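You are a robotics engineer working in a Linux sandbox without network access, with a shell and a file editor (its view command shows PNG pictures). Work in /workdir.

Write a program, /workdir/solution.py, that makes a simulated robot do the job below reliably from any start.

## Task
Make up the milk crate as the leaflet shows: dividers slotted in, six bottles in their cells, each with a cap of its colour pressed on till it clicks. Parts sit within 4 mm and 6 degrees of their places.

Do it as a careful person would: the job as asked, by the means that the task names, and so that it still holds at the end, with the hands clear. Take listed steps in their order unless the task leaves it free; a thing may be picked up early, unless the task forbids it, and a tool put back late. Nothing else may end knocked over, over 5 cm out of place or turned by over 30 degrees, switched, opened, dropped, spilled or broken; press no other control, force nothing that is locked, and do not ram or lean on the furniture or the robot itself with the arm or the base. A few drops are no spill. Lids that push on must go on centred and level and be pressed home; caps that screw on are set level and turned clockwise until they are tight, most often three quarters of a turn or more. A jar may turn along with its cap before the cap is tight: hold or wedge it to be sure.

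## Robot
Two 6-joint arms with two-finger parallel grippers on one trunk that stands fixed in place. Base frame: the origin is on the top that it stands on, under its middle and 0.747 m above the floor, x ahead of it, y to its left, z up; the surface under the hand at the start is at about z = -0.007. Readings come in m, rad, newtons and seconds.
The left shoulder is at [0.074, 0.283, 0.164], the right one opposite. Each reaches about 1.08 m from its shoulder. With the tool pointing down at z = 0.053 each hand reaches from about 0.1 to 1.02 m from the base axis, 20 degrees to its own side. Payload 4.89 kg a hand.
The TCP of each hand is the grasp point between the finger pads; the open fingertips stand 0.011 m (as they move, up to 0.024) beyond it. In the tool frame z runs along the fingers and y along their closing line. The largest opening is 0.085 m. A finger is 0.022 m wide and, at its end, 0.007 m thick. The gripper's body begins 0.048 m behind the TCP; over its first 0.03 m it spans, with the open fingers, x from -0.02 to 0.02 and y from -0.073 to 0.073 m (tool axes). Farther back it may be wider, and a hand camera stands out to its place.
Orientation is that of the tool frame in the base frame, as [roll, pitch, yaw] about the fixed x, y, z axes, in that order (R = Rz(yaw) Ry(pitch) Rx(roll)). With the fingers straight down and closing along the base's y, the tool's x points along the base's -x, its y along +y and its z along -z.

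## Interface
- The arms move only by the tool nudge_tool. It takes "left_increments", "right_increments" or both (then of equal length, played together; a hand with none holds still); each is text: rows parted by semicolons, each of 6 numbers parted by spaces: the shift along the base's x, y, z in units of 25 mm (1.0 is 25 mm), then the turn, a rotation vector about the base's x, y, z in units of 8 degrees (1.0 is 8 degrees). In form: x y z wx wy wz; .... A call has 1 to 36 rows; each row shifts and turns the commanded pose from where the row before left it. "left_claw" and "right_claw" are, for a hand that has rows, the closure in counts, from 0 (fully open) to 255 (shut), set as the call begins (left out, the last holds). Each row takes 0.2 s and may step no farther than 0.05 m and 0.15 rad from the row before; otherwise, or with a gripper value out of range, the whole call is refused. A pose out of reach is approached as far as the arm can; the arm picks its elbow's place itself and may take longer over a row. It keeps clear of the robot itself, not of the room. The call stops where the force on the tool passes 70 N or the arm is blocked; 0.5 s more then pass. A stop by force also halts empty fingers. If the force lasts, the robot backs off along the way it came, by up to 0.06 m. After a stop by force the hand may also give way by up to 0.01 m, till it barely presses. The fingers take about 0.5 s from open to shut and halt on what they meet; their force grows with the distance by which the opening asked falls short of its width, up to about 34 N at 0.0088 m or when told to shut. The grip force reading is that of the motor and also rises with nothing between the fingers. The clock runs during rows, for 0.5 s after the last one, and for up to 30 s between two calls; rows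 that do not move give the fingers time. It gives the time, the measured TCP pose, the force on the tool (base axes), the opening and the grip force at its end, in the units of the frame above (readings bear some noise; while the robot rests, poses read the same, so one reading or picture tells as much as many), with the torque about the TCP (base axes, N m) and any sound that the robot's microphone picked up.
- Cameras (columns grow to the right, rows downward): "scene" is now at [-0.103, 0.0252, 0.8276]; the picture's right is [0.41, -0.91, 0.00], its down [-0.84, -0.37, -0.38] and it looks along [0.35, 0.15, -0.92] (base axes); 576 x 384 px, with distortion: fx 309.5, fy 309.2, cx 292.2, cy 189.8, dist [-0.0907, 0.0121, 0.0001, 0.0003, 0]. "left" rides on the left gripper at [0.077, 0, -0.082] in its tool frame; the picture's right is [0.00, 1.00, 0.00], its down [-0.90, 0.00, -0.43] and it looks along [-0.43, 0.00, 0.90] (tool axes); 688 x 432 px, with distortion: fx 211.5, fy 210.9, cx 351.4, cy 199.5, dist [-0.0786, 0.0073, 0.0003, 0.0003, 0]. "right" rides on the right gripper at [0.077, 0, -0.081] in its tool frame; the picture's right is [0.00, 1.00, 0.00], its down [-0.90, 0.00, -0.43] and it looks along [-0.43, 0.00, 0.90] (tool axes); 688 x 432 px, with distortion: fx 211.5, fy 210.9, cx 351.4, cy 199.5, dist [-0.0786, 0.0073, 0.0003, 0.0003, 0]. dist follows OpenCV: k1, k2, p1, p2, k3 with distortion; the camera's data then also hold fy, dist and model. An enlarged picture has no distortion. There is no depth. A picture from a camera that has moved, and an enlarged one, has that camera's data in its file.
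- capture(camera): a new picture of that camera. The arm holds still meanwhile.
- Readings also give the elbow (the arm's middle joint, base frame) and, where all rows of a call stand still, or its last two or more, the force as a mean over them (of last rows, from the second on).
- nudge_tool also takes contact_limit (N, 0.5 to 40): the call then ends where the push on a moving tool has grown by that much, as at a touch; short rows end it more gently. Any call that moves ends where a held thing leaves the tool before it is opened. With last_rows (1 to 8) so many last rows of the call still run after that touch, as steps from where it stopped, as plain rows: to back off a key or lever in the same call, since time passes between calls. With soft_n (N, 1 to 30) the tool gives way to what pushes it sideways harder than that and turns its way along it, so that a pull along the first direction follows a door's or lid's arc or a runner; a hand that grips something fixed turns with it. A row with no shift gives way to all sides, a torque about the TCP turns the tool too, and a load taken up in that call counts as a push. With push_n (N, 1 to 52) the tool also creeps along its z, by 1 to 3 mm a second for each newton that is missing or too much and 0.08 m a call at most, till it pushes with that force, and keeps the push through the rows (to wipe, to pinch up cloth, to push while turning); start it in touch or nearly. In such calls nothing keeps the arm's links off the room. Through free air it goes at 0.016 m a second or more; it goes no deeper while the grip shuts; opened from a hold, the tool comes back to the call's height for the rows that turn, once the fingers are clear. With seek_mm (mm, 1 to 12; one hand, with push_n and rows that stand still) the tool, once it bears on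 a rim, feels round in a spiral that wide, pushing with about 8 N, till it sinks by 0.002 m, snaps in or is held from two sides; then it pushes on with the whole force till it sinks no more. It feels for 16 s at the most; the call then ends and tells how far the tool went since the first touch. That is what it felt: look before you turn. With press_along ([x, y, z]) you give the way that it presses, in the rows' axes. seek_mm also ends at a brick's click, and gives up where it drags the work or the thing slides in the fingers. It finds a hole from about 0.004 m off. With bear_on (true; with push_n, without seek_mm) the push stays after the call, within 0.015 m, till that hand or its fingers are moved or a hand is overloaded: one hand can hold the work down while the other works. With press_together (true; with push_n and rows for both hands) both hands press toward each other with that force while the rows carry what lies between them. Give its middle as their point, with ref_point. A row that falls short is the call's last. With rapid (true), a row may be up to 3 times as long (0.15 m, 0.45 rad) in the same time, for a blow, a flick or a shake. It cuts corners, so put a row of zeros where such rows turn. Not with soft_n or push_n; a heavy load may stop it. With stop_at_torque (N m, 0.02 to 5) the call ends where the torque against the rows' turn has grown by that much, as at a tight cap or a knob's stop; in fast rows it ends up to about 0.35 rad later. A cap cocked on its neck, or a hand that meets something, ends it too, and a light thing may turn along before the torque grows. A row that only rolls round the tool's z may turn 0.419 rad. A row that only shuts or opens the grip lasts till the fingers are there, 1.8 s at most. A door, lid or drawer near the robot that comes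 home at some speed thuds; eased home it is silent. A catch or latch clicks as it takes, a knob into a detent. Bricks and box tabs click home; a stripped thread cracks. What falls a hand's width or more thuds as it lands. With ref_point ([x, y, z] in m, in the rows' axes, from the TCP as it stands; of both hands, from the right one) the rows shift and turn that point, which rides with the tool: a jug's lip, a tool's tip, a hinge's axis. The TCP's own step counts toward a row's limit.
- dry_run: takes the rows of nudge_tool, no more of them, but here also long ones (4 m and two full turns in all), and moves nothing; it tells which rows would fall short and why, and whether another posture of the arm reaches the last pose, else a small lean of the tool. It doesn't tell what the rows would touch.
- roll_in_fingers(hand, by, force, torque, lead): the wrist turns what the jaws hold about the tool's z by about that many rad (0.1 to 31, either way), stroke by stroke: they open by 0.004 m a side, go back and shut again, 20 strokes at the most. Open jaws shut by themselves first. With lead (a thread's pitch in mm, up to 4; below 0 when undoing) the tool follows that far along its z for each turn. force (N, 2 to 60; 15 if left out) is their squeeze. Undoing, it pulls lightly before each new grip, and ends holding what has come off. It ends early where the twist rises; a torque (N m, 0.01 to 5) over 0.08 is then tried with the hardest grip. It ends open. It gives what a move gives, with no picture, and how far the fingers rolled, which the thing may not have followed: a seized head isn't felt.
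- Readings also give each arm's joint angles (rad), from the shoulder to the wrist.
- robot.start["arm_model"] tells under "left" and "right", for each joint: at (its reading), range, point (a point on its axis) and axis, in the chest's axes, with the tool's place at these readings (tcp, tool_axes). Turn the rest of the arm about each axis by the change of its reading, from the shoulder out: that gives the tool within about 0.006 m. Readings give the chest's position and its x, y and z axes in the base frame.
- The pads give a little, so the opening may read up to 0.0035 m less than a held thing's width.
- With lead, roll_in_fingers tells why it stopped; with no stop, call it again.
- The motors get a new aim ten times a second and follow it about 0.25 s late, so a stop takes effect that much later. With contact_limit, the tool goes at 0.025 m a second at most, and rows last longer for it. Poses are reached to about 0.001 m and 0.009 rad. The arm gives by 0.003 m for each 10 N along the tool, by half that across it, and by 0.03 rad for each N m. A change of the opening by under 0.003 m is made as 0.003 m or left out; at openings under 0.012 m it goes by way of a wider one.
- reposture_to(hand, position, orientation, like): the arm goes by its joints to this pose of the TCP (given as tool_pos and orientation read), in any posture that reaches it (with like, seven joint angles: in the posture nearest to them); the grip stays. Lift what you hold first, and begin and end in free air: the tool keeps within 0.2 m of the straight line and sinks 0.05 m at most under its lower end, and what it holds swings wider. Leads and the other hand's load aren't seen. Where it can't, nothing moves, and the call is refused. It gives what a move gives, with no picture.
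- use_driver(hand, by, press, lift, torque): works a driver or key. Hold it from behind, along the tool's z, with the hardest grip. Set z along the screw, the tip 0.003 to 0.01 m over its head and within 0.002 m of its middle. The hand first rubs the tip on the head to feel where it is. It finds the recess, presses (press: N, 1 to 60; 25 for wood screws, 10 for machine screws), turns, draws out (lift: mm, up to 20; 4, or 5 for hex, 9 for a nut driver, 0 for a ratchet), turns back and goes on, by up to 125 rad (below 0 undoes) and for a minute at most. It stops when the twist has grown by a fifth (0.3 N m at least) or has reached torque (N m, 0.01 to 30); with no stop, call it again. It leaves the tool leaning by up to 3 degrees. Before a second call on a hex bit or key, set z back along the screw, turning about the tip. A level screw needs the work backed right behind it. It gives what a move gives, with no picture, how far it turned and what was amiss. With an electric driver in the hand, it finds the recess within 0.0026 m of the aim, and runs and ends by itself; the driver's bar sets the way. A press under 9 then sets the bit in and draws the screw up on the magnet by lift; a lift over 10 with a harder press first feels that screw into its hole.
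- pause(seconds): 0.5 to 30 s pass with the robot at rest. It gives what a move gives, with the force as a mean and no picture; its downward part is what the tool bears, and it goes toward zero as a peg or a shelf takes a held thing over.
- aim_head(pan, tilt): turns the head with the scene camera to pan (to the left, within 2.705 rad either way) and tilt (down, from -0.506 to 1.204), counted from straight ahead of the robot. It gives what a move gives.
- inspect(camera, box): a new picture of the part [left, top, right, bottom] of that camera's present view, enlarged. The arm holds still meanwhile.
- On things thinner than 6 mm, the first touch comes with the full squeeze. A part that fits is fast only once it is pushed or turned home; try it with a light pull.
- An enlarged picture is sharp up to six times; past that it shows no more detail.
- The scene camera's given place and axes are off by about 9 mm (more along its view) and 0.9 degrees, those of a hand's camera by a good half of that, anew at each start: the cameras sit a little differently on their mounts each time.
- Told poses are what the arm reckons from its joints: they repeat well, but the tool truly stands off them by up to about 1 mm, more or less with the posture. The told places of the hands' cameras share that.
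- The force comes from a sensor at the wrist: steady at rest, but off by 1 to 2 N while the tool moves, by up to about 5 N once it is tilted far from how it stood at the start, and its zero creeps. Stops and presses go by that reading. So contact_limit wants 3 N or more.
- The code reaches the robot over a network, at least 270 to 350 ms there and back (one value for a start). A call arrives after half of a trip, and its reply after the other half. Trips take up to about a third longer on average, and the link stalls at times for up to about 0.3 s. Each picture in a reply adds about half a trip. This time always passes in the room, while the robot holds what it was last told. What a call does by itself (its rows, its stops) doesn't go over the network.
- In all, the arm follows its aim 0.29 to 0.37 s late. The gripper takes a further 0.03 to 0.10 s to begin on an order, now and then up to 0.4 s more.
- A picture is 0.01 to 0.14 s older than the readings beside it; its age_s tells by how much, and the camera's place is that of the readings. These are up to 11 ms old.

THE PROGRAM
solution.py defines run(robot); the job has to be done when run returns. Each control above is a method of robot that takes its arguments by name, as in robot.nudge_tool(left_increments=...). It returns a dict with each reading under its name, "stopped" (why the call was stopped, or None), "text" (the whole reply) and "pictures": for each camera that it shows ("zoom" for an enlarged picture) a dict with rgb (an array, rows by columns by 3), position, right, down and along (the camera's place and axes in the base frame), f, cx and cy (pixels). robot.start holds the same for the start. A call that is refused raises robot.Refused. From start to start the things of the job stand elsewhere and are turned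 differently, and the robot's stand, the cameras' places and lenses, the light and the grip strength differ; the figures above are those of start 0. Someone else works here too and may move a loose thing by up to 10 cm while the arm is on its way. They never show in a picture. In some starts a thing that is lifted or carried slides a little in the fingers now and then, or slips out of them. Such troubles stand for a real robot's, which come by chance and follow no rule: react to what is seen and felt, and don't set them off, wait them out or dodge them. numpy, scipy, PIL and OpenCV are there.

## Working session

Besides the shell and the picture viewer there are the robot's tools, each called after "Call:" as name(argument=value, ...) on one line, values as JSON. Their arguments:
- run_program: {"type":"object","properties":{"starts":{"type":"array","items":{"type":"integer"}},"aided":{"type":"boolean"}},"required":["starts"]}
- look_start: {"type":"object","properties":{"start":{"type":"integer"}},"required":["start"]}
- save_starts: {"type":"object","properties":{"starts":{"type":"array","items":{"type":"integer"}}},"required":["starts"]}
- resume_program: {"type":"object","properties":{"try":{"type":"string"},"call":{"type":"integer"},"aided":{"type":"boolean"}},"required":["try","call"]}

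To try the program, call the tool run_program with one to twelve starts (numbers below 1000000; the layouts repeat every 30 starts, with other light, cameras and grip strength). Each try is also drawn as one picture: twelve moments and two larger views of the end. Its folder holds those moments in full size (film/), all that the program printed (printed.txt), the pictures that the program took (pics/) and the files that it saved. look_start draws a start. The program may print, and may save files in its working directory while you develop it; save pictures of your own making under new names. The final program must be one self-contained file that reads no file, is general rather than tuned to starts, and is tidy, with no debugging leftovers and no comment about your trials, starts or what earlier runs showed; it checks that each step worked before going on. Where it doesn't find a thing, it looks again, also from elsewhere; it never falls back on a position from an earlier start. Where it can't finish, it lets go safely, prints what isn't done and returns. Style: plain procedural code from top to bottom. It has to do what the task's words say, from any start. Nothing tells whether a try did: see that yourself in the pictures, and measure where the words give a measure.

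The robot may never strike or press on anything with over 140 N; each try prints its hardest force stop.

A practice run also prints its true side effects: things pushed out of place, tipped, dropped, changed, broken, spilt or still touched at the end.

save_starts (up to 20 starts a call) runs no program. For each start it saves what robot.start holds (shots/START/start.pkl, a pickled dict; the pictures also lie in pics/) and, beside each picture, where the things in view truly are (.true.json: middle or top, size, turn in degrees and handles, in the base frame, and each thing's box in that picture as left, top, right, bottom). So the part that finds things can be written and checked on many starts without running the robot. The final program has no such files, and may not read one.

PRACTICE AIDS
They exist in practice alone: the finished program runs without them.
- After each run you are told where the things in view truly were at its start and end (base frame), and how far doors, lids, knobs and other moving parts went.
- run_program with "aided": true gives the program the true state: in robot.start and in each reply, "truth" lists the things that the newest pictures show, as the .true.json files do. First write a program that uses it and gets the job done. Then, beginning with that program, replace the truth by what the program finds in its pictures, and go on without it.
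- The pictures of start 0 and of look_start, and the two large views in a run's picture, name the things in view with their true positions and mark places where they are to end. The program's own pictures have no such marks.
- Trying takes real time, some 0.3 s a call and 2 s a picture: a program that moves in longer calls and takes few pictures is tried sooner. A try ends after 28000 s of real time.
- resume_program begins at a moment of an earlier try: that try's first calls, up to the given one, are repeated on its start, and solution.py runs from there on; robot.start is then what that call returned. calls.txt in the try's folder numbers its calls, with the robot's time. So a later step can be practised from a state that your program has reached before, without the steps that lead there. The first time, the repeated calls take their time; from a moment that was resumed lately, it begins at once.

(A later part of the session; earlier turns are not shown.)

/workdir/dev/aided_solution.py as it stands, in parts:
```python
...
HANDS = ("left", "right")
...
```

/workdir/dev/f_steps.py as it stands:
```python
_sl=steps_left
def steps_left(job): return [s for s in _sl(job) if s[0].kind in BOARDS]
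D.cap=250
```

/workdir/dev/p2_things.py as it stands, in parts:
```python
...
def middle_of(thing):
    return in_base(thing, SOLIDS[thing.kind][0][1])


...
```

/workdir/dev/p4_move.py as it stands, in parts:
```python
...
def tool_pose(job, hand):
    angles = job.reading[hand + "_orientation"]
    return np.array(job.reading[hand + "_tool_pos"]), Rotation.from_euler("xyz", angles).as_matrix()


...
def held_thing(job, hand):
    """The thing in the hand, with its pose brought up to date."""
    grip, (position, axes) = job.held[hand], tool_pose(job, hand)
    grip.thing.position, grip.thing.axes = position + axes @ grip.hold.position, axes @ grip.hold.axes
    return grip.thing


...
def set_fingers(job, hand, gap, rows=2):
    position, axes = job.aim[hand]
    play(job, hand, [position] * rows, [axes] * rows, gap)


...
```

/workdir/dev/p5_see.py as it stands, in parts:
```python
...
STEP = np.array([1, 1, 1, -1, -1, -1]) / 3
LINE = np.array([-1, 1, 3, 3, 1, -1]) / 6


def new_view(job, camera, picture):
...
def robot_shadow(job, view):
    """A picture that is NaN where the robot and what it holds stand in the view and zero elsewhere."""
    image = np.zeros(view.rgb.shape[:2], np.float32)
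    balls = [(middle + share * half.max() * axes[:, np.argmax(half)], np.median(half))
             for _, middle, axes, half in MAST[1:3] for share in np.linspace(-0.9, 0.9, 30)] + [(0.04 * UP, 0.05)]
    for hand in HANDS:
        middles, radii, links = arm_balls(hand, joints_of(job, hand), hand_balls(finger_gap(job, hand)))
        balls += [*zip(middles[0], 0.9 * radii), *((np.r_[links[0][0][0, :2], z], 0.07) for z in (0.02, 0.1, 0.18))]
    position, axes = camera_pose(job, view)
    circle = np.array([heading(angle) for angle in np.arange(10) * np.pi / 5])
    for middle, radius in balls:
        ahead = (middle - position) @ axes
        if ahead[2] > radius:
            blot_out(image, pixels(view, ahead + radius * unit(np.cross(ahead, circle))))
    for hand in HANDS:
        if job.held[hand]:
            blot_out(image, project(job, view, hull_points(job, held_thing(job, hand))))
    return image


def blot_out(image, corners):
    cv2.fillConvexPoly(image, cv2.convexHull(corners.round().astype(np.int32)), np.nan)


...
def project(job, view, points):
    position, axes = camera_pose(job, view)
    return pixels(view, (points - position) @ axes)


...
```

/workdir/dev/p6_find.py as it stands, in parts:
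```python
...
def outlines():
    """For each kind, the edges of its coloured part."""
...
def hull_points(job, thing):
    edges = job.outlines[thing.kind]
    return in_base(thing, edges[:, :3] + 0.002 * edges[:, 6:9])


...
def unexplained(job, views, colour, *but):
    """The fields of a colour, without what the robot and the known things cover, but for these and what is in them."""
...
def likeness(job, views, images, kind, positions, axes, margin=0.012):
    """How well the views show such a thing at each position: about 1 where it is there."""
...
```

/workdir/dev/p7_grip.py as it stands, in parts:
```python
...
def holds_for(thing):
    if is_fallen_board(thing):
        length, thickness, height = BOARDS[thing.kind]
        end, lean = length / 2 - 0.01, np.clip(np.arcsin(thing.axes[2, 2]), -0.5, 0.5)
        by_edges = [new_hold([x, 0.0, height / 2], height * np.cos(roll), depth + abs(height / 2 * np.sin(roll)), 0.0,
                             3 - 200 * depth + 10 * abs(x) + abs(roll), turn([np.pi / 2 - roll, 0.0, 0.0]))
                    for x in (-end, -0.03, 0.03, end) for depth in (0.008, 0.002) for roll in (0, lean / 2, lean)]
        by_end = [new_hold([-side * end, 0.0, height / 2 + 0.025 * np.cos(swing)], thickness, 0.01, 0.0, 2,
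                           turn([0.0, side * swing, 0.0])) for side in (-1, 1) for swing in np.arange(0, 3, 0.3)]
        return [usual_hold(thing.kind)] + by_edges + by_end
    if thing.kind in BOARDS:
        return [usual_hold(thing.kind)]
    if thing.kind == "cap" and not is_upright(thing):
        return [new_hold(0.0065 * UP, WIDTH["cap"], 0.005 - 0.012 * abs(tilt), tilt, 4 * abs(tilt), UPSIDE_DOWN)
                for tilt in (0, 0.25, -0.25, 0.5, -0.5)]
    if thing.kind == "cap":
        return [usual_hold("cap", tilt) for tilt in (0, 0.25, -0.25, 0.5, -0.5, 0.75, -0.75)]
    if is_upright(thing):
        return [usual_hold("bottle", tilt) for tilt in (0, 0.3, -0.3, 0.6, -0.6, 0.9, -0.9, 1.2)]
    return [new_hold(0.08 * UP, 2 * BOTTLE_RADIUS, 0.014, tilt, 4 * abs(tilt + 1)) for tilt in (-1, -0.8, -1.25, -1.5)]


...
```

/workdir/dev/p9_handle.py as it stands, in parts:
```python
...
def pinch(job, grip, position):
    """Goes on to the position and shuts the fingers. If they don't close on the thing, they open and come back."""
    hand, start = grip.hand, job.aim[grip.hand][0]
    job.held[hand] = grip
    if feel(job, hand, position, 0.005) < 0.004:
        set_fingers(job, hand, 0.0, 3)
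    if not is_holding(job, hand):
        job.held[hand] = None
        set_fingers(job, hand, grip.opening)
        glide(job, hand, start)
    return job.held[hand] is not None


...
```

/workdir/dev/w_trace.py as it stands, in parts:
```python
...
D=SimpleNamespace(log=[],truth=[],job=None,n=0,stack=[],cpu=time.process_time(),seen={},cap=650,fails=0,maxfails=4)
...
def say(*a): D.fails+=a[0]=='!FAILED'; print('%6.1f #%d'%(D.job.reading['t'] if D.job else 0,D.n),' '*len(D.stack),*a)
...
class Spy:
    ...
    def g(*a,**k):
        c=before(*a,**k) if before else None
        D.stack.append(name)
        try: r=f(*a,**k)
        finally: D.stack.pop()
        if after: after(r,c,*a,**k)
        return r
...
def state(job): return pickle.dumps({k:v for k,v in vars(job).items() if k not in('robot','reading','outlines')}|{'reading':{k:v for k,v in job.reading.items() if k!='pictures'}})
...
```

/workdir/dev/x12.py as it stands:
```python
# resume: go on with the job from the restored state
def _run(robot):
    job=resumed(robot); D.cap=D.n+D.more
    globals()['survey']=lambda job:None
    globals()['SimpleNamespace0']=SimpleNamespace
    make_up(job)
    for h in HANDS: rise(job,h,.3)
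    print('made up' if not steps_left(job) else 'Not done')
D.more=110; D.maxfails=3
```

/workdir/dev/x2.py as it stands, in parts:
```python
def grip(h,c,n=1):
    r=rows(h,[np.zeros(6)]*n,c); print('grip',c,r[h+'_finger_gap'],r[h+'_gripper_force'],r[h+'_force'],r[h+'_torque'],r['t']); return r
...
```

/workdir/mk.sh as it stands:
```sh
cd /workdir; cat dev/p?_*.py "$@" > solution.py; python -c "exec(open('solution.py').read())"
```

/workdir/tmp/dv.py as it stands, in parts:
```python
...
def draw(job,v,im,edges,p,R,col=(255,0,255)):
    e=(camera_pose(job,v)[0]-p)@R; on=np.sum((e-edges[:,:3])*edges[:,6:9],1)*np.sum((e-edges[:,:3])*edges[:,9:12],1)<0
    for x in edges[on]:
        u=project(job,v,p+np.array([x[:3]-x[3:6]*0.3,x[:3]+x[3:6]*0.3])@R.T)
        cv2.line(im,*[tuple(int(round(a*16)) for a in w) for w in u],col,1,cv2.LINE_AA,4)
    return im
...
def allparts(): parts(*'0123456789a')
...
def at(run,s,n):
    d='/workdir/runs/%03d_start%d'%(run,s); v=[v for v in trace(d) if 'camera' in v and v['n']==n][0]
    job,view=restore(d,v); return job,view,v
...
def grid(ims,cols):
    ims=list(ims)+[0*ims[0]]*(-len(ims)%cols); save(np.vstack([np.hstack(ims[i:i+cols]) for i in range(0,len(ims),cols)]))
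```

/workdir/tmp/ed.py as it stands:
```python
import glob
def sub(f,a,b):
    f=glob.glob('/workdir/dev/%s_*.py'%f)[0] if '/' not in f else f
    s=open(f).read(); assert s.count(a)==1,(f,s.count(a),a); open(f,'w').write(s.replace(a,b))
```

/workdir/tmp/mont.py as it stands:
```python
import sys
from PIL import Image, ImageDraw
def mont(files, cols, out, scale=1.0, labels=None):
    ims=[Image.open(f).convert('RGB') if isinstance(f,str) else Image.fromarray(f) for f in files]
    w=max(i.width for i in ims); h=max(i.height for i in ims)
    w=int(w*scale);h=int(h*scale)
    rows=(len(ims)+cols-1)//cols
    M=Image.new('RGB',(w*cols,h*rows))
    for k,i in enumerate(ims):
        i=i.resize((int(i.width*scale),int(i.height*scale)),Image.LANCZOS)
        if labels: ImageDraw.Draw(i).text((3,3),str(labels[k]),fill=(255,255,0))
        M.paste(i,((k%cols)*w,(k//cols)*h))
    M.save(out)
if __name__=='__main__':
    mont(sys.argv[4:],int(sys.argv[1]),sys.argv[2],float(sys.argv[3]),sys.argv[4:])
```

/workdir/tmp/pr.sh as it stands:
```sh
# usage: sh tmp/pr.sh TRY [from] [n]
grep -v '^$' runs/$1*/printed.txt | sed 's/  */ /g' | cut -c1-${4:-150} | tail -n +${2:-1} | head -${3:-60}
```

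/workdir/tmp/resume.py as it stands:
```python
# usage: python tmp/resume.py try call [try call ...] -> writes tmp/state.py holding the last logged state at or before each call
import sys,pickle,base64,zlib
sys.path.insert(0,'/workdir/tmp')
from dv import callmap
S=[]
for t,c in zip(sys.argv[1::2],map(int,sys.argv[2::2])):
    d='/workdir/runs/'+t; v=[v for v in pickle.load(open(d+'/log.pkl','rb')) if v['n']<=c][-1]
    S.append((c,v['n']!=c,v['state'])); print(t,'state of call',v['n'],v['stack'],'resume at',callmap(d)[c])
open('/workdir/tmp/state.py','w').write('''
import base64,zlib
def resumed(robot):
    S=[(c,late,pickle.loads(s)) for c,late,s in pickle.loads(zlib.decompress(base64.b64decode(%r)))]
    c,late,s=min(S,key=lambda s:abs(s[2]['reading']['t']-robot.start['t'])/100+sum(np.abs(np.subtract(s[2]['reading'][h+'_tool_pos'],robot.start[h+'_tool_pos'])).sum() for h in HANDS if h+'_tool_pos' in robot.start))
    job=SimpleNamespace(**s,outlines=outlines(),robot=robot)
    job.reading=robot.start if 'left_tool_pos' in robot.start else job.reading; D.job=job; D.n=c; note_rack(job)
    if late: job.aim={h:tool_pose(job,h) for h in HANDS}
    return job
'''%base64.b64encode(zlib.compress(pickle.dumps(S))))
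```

Call:
resume_program(try="030_start199", call=83, aided=true)

```text
start 199: the program ran to its end; ended at 371 s after 99 calls; force stops 0; side effects: none; picture: runs/032_start199/film.png
truly, at the start (base frame, m): milk crate middle [0.285, -0.018, 0.029], turned -99.0 degrees; long divider middle [0.411, -0.228, 0.041], turned -90.0 degrees; short divider middle [0.321, -0.229, 0.041], turned -90.0 degrees; short divider middle [0.366, -0.228, 0.041], turned -90.0 degrees; whole milk bottle middle [0.378, 0.325, 0.069], turned -54.0 degrees; whole milk bottle middle [0.157, 0.06, 0.069], turned 146.0 degrees; semi-skimmed milk bottle middle [0.23, 0.223, 0.069], turned 30.0 degrees; semi-skimmed milk bottle middle [0.392, 0.451, 0.069], turned -80.0 degrees; skimmed milk bottle middle [0.331, 0.187, 0.069], turned 18.0 degrees; skimmed milk bottle middle [0.209, 0.392, 0.069], turned -88.0 degrees; blue bottle cap middle [0.406, 0.034, 0.003], turned 174.0 degrees; blue bottle cap middle [0.121, -0.033, 0.003], turned -6.0 degrees; green bottle cap middle [0.277, -0.444, 0.003], turned -144.0 degrees; green bottle cap middle [0.395, -0.393, 0.003], turned -6.0 degrees; red bottle cap middle [0.161, -0.212, 0.003], turned -144.0 degrees; red bottle cap middle [0.247, -0.291, 0.003], turned -124.0 degrees
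truly, at the end (base frame, m): milk crate middle [0.283, -0.018, 0.029], turned -99.0 degrees; long divider middle [0.283, -0.018, 0.041], turned 81.0 degrees; short divider middle [0.278, -0.05, 0.041], turned -9.0 degrees; short divider middle [0.287, 0.014, 0.041], turned 171.0 degrees; whole milk bottle middle [0.378, 0.325, 0.069], turned -54.0 degrees; whole milk bottle middle [0.157, 0.06, 0.069], turned 146.0 degrees; semi-skimmed milk bottle middle [0.23, 0.223, 0.069], turned 30.0 degrees; semi-skimmed milk bottle middle [0.392, 0.451, 0.069], turned -80.0 degrees; skimmed milk bottle middle [0.331, 0.187, 0.069], turned 18.0 degrees; skimmed milk bottle middle [0.209, 0.392, 0.069], turned -88.0 degrees; blue bottle cap middle [0.406, 0.034, 0.003], turned 174.0 degrees; blue bottle cap middle [0.121, -0.033, 0.003], turned -6.0 degrees; green bottle cap middle [0.277, -0.444, 0.003], turned -144.0 degrees; green bottle cap middle [0.395, -0.393, 0.003], turned -6.0 degrees; red bottle cap middle [0.161, -0.212, 0.003], turned -144.0 degrees; red bottle cap middle [0.247, -0.291, 0.003], turned -124.0 degrees
```

```bash
cd /workdir && sh tmp/pr.sh 032
```

```text
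 183.7 #96 !BOARD True 6 [ 0.388 -0.229 0.048] 39 err -0.5 0.3 0.5 yaw -0.4 tilt 40
 183.7 #96 --- long divider right cost 2.0 !MAKESHIFT 0.004 [ 0.411 -0.229 0.019] -> [0. 0. 0.008] cpu 11
 231.9 #109 !REACH
 240.9 #113 measure sight crate 0.53 by 0.2 err -0.3 -1.8 -1.1 yaw -0.1
 250.4 #117 touch squar 13.4
 264.1 #122 touch lower -0.1
 268.6 #127 measure sits_well crate 0.77 by 0.6 err -0.1 -0.4 -1.1 yaw -0.3
 268.6 #127 measure sits_well long divider 0.59 by 0.0 err -0.1 -0.4 -1.1 yaw -0.4
 268.6 #127 --- short divider left cost 0.0 [ 0.32 -0.227 0.005] -> [0.032 0. 0.008] cpu 12
 272.3 #129 measure close_in rack 0.27 by 1.4 ?
 274.5 #131 measure close_in rack 0.34 by 1.1 ?
 288.2 #139 measure sight crate 0.67 by 0.1 err 0.5 -0.2 -1.1 yaw -0.4
 297.8 #143 touch squar 12.1
 311.2 #148 touch lower 0.0
 317.4 #154 measure sits_well crate 0.80 by 0.6 err -0.0 -0.4 -1.1 yaw -0.3
 317.4 #154 measure sits_well short divider 0.69 by 0.4 err 0.3 -0.4 -1.1 yaw -0.2
 317.4 #154 --- short divider left cost 0.0 [ 0.365 -0.229 0.005] -> [-0.032 0. 0.008] cpu 13
 322.1 #156 measure close_in rack 0.33 by 1.7 ?
 324.3 #158 measure close_in rack 0.39 by 0.8 ?
 338.7 #166 measure sight crate 0.66 by 1.1 err 1.1 -0.2 -1.1 yaw -0.2
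 348.1 #170 touch squar 12.1
 361.5 #175 touch lower 0.1
 367.9 #181 measure sits_well crate 0.80 by 0.7 err 0.4 0.1 -1.1 yaw -0.2
 367.9 #181 measure sits_well short divider 0.69 by 0.4 err -0.7 -0.6 -1.1 yaw -0.3
made up
 370.5 #182 end cpu 14
```

Call:
resume_program(try="030_start182", call=92, aided=true)

```text
start 182: the program ran to its end; ended at 439 s after 111 calls; force stops 1, the hardest at 70 N; side effects: none; picture: runs/033_start182/film.png
truly, at the start (base frame, m): milk crate middle [0.256, -0.138, 0.032], turned -52.0 degrees; long divider middle [0.529, -0.305, 0.044], turned -94.0 degrees; short divider middle [0.44, -0.299, 0.044], turned -94.0 degrees; short divider middle [0.484, -0.302, 0.044], turned -94.0 degrees; whole milk bottle middle [-0.059, 0.251, 0.072], turned -131.0 degrees; whole milk bottle middle [0.102, -0.172, 0.072], turned -162.0 degrees; semi-skimmed milk bottle middle [0.213, 0.22, 0.072], turned 127.0 degrees; semi-skimmed milk bottle middle [0.057, 0.105, 0.072], turned -144.0 degrees; skimmed milk bottle middle [-0.088, -0.046, 0.072], turned 60.0 degrees; skimmed milk bottle middle [0.247, 0.112, 0.072], turned -117.0 degrees; green bottle cap middle [0.404, -0.099, 0.006], turned 45.0 degrees; green bottle cap middle [0.393, -0.46, 0.006], turned 30.0 degrees; red bottle cap middle [0.372, -0.007, 0.006], turned 67.0 degrees; red bottle cap middle [0.314, -0.35, 0.006], turned 129.0 degrees; leaflet middle [0.607, 0.453, 0.131], turned 125.0 degrees; leaflet middle [0.533, 0.037, 0.131], turned -54.0 degrees
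truly, at the end (base frame, m): milk crate middle [0.256, -0.137, 0.032], turned -52.0 degrees; long divider middle [0.257, -0.137, 0.044], turned -52.0 degrees; short divider middle [0.335, -0.361, 0.001], turned -85.0 degrees; short divider middle [0.276, -0.163, 0.044], turned -142.0 degrees; whole milk bottle middle [0.34, 0.3, 0.072], turned -58.0 degrees; whole milk bottle middle [0.102, -0.172, 0.072], turned -162.0 degrees; semi-skimmed milk bottle middle [0.213, 0.22, 0.072], turned 127.0 degrees; semi-skimmed milk bottle middle [0.057, 0.105, 0.072], turned -144.0 degrees; skimmed milk bottle middle [-0.088, -0.046, 0.072], turned 60.0 degrees; skimmed milk bottle middle [0.247, 0.112, 0.072], turned -117.0 degrees; blue bottle cap middle [0.146, -0.313, 0.006], turned 132.0 degrees; blue bottle cap middle [0.222, -0.389, 0.006], turned -156.0 degrees; green bottle cap middle [0.404, -0.099, 0.006], turned 45.0 degrees; green bottle cap middle [0.393, -0.46, 0.006], turned 30.0 degrees; red bottle cap middle [0.372, -0.007, 0.006], turned 67.0 degrees; red bottle cap middle [0.257, -0.326, 0.006], turned 178.0 degrees
```

```bash
cd /workdir && sh tmp/pr.sh 033 | grep -v measure; sed -n 100,112p runs/032*/calls.txt; ls runs/032*/film
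```

```text
 195.2 #102 !BOARD True 5 [ 0.323 -0.361 0.003] 88 err -0.6 -0.5 1.7 yaw -62.1 tilt 90
 195.2 #102 --- short divider right cost 0.0 [ 0.485 -0.303 0.009] -> [0.032 0. 0.008] cpu 9
 206.7 #104 !MOVED red cap [ 0.315 -0.352 0.008] [ 0.256 -0.325 0.008] err -1.1 1.2 2.1
 231.8 #118 touch squar 12.9
 245.7 #123 touch lower -0.1
 276.3 #139 !BOARD True 5 [ 0.324 -0.362 0.002] 92 err -0.5 -0.8 1.2 yaw 78.9 tilt 90
 276.3 #139 --- blue bottle right cost 0.0 [-0.059 0.249 0.001] -> [0.34 0.3 0.001] ASIDE cpu 21
 298.7 #142 !MOVED rack [ 0.485 -0.303 0.013] [ 0.468 -0.327 0.013] ?
 316.9 #153 hold bottle 1.29 by [-1. -0. -0.5] -0.6 err 0.7 0.2 -3.5 tilt 1
 330.3 #158 touch lower 1.2
 369.7 #181 calibrate left 6 True err 0.4 -0.2 1.1 yaw 0.6
 398.5 #192 !BOARD True 5 [ 0.324 -0.362 0.002] 91 err -0.3 -0.8 1.3 yaw 84.9 tilt 90
 398.5 #192 --- short divider right cost 2.9 !MAKESHIFT 0.074 [ 0.36 -0.358 0.003] -> [-0.032 0. 0.008] cpu 33
 421.8 #196 !STOP stopped in row 1 (right hand): the force on the tool passed its limit at 70 N (the readings are from after the stop); the commanded 
 426.9 #198 !FAILED pinch [0.0853, 0.0853]
 428.6 #199 !SEARCH []
 438.2 #203 !CAPPED
 438.2 #203 end cpu 33
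100 208.7 s nudge_tool
101 210.4 s nudge_tool
102 211.9 s nudge_tool
103 213.6 s nudge_tool
104 217.8 s nudge_tool
105 222.6 s nudge_tool
106 228.7 s nudge_tool
107 230.4 s nudge_tool
108 231.9 s nudge_tool
109 233.4 s nudge_tool
110 237.2 s nudge_tool
111 240.9 s nudge_tool
112 241.2 s capture
00_0s.png
01_18s.png
02_63s.png
03_81s.png
04_99s.png
05_131s.png
06_158s.png
07_199s.png
08_237s.png
09_280s.png
10_330s.png
11_371s.png
```

```bash
cd /workdir && grep -H MOVED runs/02[5-9]*/printed.txt runs/03*/printed.txt | sed 's/  */ /g; s/runs.//; s/.printed.txt//' | cut -c1-140
```

```text
027_start180: 553.5 #266 !MOVED red cap [ 0.232 -0.181 0.005] [ 0.32 -0.19 0.005] err 1.6 -0.6 1.0
027_start184: 133.0 #56 !MOVED red bottle [-0.159 0.386 0.022] [-0.217 0.366 0.022] lying err -57.6 -6.3 2.1 tilt 91
027_start185: 617.9 #313 !MOVED green cap [ 0.463 -0.38 0.004] [ 0.38 -0.364 0.004] err 0.2 -0.2 1.0
027_start186: 131.5 #56 !MOVED red bottle [0.244 0.087 0.044] [0.191 0.116 0.019] lying err -39.9 12.6 -43.9
027_start186: 148.1 #65 !MOVED red bottle [0.191 0.116 0.019] [0.246 0.087 0.044] err 1.6 -0.9 1.1
027_start186: 683.3 #331 !MOVED green cap [ 0.148 -0.277 -0.002] [ 0.102 -0.313 -0.002] err 0.2 -1.8 1.1
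028_start184: 130.6 #56 !MOVED red bottle [-0.161 0.386 0.022] [-0.199 0.351 0.022] lying err -34.8 -42.2 2.2 tilt 91
028_start184: 520.3 #249 !MOVED red bottle [-0.199 0.351 0.022] [-0.16 0.384 0.022] lying err -0.2 -0.8 2.2 tilt 91
028_start186: 697.6 #355 !MOVED green cap [ 0.148 -0.277 -0.002] [ 0.163 -0.34 -0.002] err 0.8 -2.0 0.9
029_start196: 138.2 #65 !MOVED green cap [ 0.373 -0.47 0.005] [ 0.373 -0.475 0.005] err 2.1 -4.1 0.3
030_start182: 179.3 #92 !MOVED red cap [ 0.315 -0.352 0.008] [ 0.257 -0.33 0.008] err 0.2 -3.5 2.1
030_start182: 296.5 #142 !MOVED rack [ 0.485 -0.303 0.013] [ 0.438 -0.321 0.013] ?
030_start182: 429.2 #206 !MOVED rack [ 0.438 -0.321 0.012] [ 0.489 -0.304 0.012] ?
030_start194: 266.2 #129 !MOVED red bottle [0.417 0.272 0.046] [0.386 0.231 0.046] err -31.3 -41.8 0.7
030_start194: 281.6 #136 !MOVED red bottle [0.386 0.231 0.046] [0.416 0.272 0.046] err -0.8 -0.9 0.7
033_start182: 206.7 #104 !MOVED red cap [ 0.315 -0.352 0.008] [ 0.256 -0.325 0.008] err -1.1 1.2 2.1
033_start182: 298.7 #142 !MOVED rack [ 0.485 -0.303 0.013] [ 0.468 -0.327 0.013] ?
```

```bash
cd /workdir && cat > tmp/b4.py <<'EOF'
import sys; sys.path.insert(0,'tmp')
import dv; dv.allparts(); from dv import *
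ims=[]
for run,s,n,p in ((28,184,56,(-.16,.386)),(27,186,56,(.244,.087)),(30,182,142,(.485,-.303)),(30,194,129,(.417,.272))):
    job,view,v=at(run,s,n)
    t=min([t for t in job.things if t.home is None],key=lambda t:np.linalg.norm(middle_of(t)[:2]-p))
    ims.append(draw(job,view,view.rgb.copy(),job.outlines[t.kind],t.position,t.axes))
    im=unexplained(job,[view],t.colour,t)
    print(s,t.kind,np.linalg.norm(view.position-t.position),view.position[2],likeness(job,[view],im,t.kind,t.position[None],t.axes))
    ims[-1][np.isnan(im[0])]//=2
grid(ims,2)
EOF
python tmp/b4.py
```

```text
184 bottle 0.8360123044163786 0.282 [0.0694]
186 bottle 0.5963820145380233 0.2787 [0.2921]
182 rack 0.8917003800870033 0.29 [0.]
194 bottle 0.5512920093114123 0.2053 [0.]
```

View /workdir/tmp/m1.png

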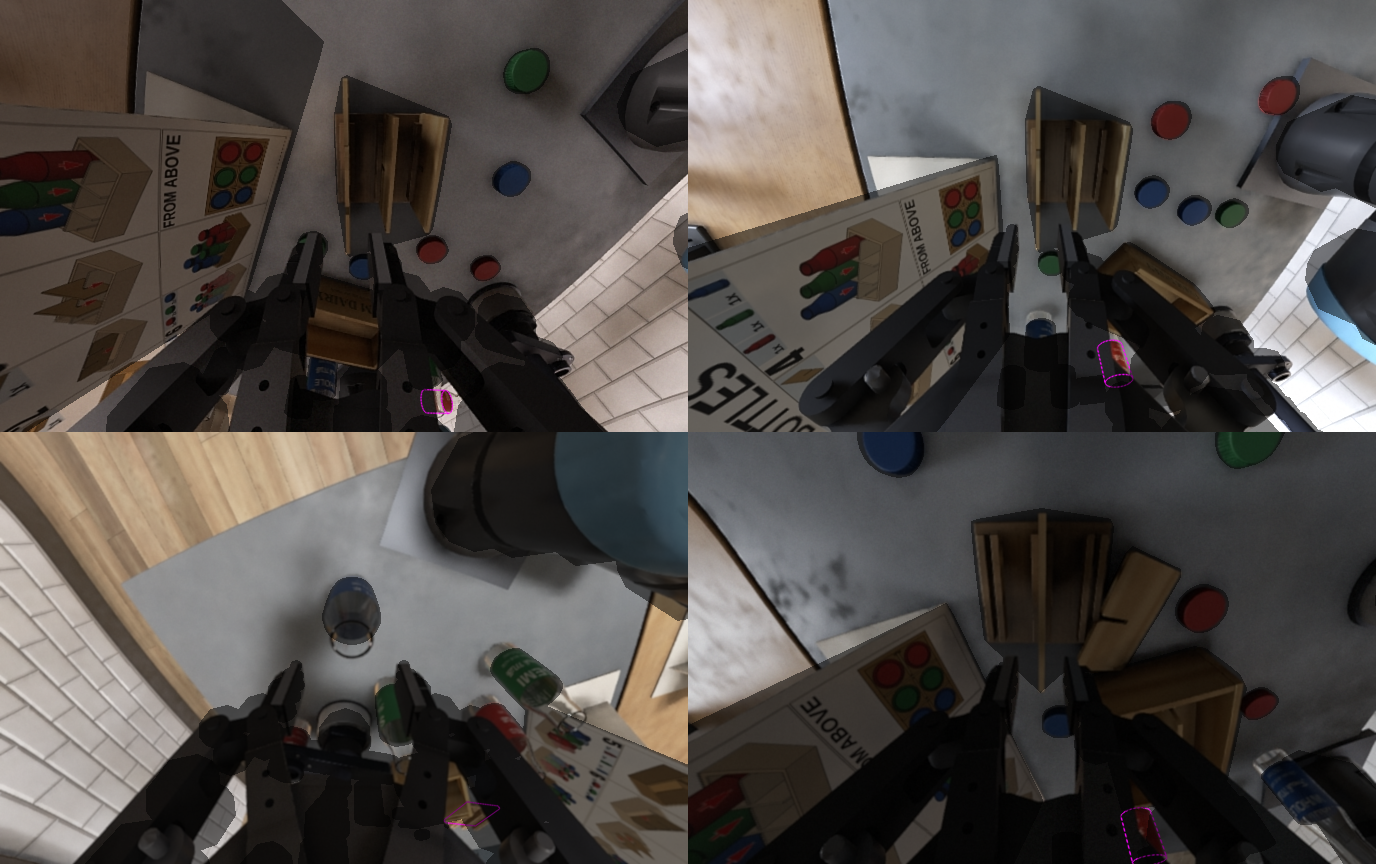

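```bash
cd /workdir && cat > tmp/e7.py <<'EOF'
import sys; sys.path.insert(0,'/workdir/tmp')
from ed import *
sub('p5','''            blot_out(image, project(job, view, hull_points(job, held_thing(job, hand))))
    return image
''','''            blot_out(image, project(job, view, hull_points(job, held_thing(job, hand))))
    if view.camera in HANDS:
        position, axes = tool_pose(job, view.camera)
        blot_out(image, project(job, view, position + LINKAGE @ axes.T))
    return image
''')
sub('p5','''LINE = np.array([-1, 1, 3, 3, 1, -1]) / 6
''','''LINE = np.array([-1, 1, 3, 3, 1, -1]) / 6
LINKAGE = np.array([(0.0, y, z) for y in (-0.055, 0.055) for z in (-0.09, -0.035)])  # too little shows through its gaps
''')
sub('p7','for depth in (0.008, 0.002)','for depth in (0.009, 0.005)')
sub('p9','set_fingers(job, hand, 0.0, 3)','set_fingers(job, hand, grip.hold.width - 0.014, 3)')
EOF
python tmp/e7.py; python tmp/b4.py; python tmp/resume.py 033_start182 181 030_start193 83;  sh mk.sh dev/w_trace.py dev/f_steps.py tmp/state.py dev/x12.py; head -3 runs/033_start182/calls.txt; ls runs/033_start182/pics | head -3
```

```text
184 bottle 0.8360123044163786 0.282 [0.]
186 bottle 0.5963820145380233 0.2787 [0.]
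182 rack 0.8917003800870033 0.29 [0.]
194 bottle 0.5512920093114123 0.2053 [0.]
033_start182 state of call 181 ['calibrate_hand'] resume at 181
030_start193 state of call 83 ['advance', 'transfer', 'search'] resume at 83
1 1.3 s aim_head
2 3.0 s nudge_tool
3 5.4 s nudge_tool
112_right.json
112_right.png
115_right.json
```

View /workdir/tmp/m1.png

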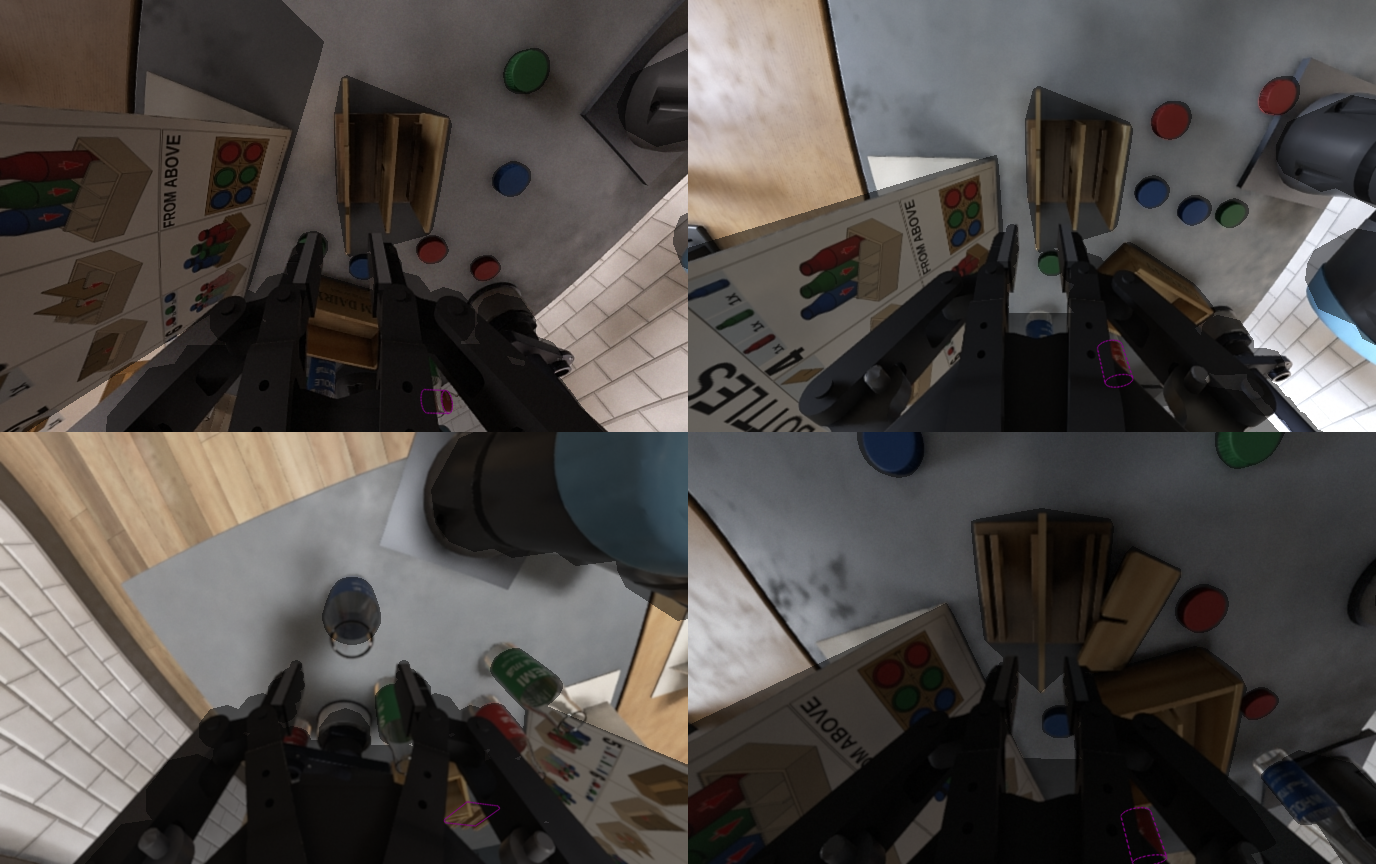

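```bash
cd /workdir && python tmp/resume.py 033_start182 192 030_start193 83;  sh mk.sh dev/w_trace.py dev/f_steps.py tmp/state.py dev/x12.py
```

```text
033_start182 state of call 192 ['transfer'] resume at 192
030_start193 state of call 83 ['advance', 'transfer', 'search'] resume at 83
```

Call:
resume_program(try="033_start182", call=192, aided=true)

```text
start 182: the program ran to its end; ended at 513 s after 42 calls; force stops 0; side effects: none; picture: runs/034_start182/film.png
truly, at the start (base frame, m): milk crate middle [0.256, -0.138, 0.032], turned -52.0 degrees; long divider middle [0.529, -0.305, 0.044], turned -94.0 degrees; short divider middle [0.44, -0.299, 0.044], turned -94.0 degrees; short divider middle [0.484, -0.302, 0.044], turned -94.0 degrees; whole milk bottle middle [-0.059, 0.251, 0.072], turned -131.0 degrees; whole milk bottle middle [0.102, -0.172, 0.072], turned -162.0 degrees; semi-skimmed milk bottle middle [0.213, 0.22, 0.072], turned 127.0 degrees; semi-skimmed milk bottle middle [0.057, 0.105, 0.072], turned -144.0 degrees; skimmed milk bottle middle [-0.088, -0.046, 0.072], turned 60.0 degrees; skimmed milk bottle middle [0.247, 0.112, 0.072], turned -117.0 degrees; green bottle cap middle [0.404, -0.099, 0.006], turned 45.0 degrees; green bottle cap middle [0.393, -0.46, 0.006], turned 30.0 degrees; red bottle cap middle [0.372, -0.007, 0.006], turned 67.0 degrees; red bottle cap middle [0.314, -0.35, 0.006], turned 129.0 degrees; leaflet middle [0.607, 0.453, 0.131], turned 125.0 degrees; leaflet middle [0.533, 0.037, 0.131], turned -54.0 degrees
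truly, at the end (base frame, m): milk crate middle [0.257, -0.137, 0.032], turned -52.0 degrees; long divider middle [0.257, -0.136, 0.044], turned -52.0 degrees; short divider middle [0.238, -0.111, 0.044], turned 39.0 degrees; short divider middle [0.277, -0.162, 0.044], turned -142.0 degrees; whole milk bottle middle [0.34, 0.3, 0.072], turned -58.0 degrees; whole milk bottle middle [0.102, -0.172, 0.072], turned -162.0 degrees; semi-skimmed milk bottle middle [0.213, 0.22, 0.072], turned 127.0 degrees; semi-skimmed milk bottle middle [0.057, 0.105, 0.072], turned -144.0 degrees; skimmed milk bottle middle [-0.088, -0.046, 0.072], turned 60.0 degrees; skimmed milk bottle middle [0.247, 0.112, 0.072], turned -117.0 degrees; blue bottle cap middle [0.146, -0.313, 0.006], turned 132.0 degrees; blue bottle cap middle [0.222, -0.389, 0.006], turned -156.0 degrees; green bottle cap middle [0.404, -0.099, 0.006], turned 45.0 degrees; green bottle cap middle [0.393, -0.46, 0.006], turned 30.0 degrees; red bottle cap middle [0.372, -0.007, 0.006], turned 67.0 degrees; red bottle cap middle [0.257, -0.326, 0.006], turned 178.0 degrees
```

```bash
cd /workdir && sh tmp/pr.sh 034
```

```text
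 421.5 #202 !BOARD True 5 [ 0.323 -0.362 0.002] 91 err -0.5 -0.8 1.2 yaw 86.7 tilt 90
 421.5 #202 --- short divider right cost 2.3 !MAKESHIFT 0.074 [ 0.36 -0.358 0.003] -> [-0.032 0. 0.008] cpu 10
 480.0 #218 measure sight crate 0.68 by 0.3 err 0.5 0.2 -1.1 yaw 0.6
 490.0 #222 touch squar 10.4
 503.9 #227 touch lower -0.2
 510.2 #233 measure sits_well crate 0.85 by 1.1 err 0.7 -0.6 -1.1 yaw 0.3
 510.2 #233 measure sits_well short divider 0.70 by 0.1 err -0.5 -0.5 -1.1 yaw 0.1
made up
 513.0 #234 end cpu 11
```

```bash
cd /workdir
cat > dev/f_drop.py <<'EOF'
# fault injection: open the fingers once per kind after a random distance carried
_take,_play=take,play
D.rng=None; D.maxfails=14; D.left=None; D.cap=800
def take(job,g):
    if D.rng is None:
        D.rng=np.random.default_rng(int(abs(job.table)*1e7)); D.drops=D.choose(D.rng)
    k=g.thing.kind.split()[-1]; D.drops[k]=D.drops.get(k,-1)-1
    D.left=D.rng.uniform(.07,.32) if D.drops[k]==-1 else None
    return _take(job,g)
def play(job,h,P,A,gap=None,**k):
    if D.left is not None and job.held[h] and not k:
        way=np.cumsum(np.linalg.norm(np.diff(np.r_[[job.aim[h][0]],P],axis=0),axis=1))
        if way[-1]>D.left:
            n=np.sum(way<D.left)+1; D.left=None; w=job.held[h].hold.width
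            _play(job,h,P[:n],A[:n]); say('!DROP',job.held[h].thing.kind,held_thing(job,h).position.round(3))
            set_fingers(job,h,w+.008); set_fingers(job,h,w-.014); return False
        D.left-=way[-1]
    return _play(job,h,P,A,gap,**k)
D.choose=lambda rng:dict(divider=rng.integers(3),bottle=rng.integers(6),cap=rng.integers(6))
EOF
sh mk.sh dev/w_trace.py dev/f_drop.py
```

```text
(no output)
```

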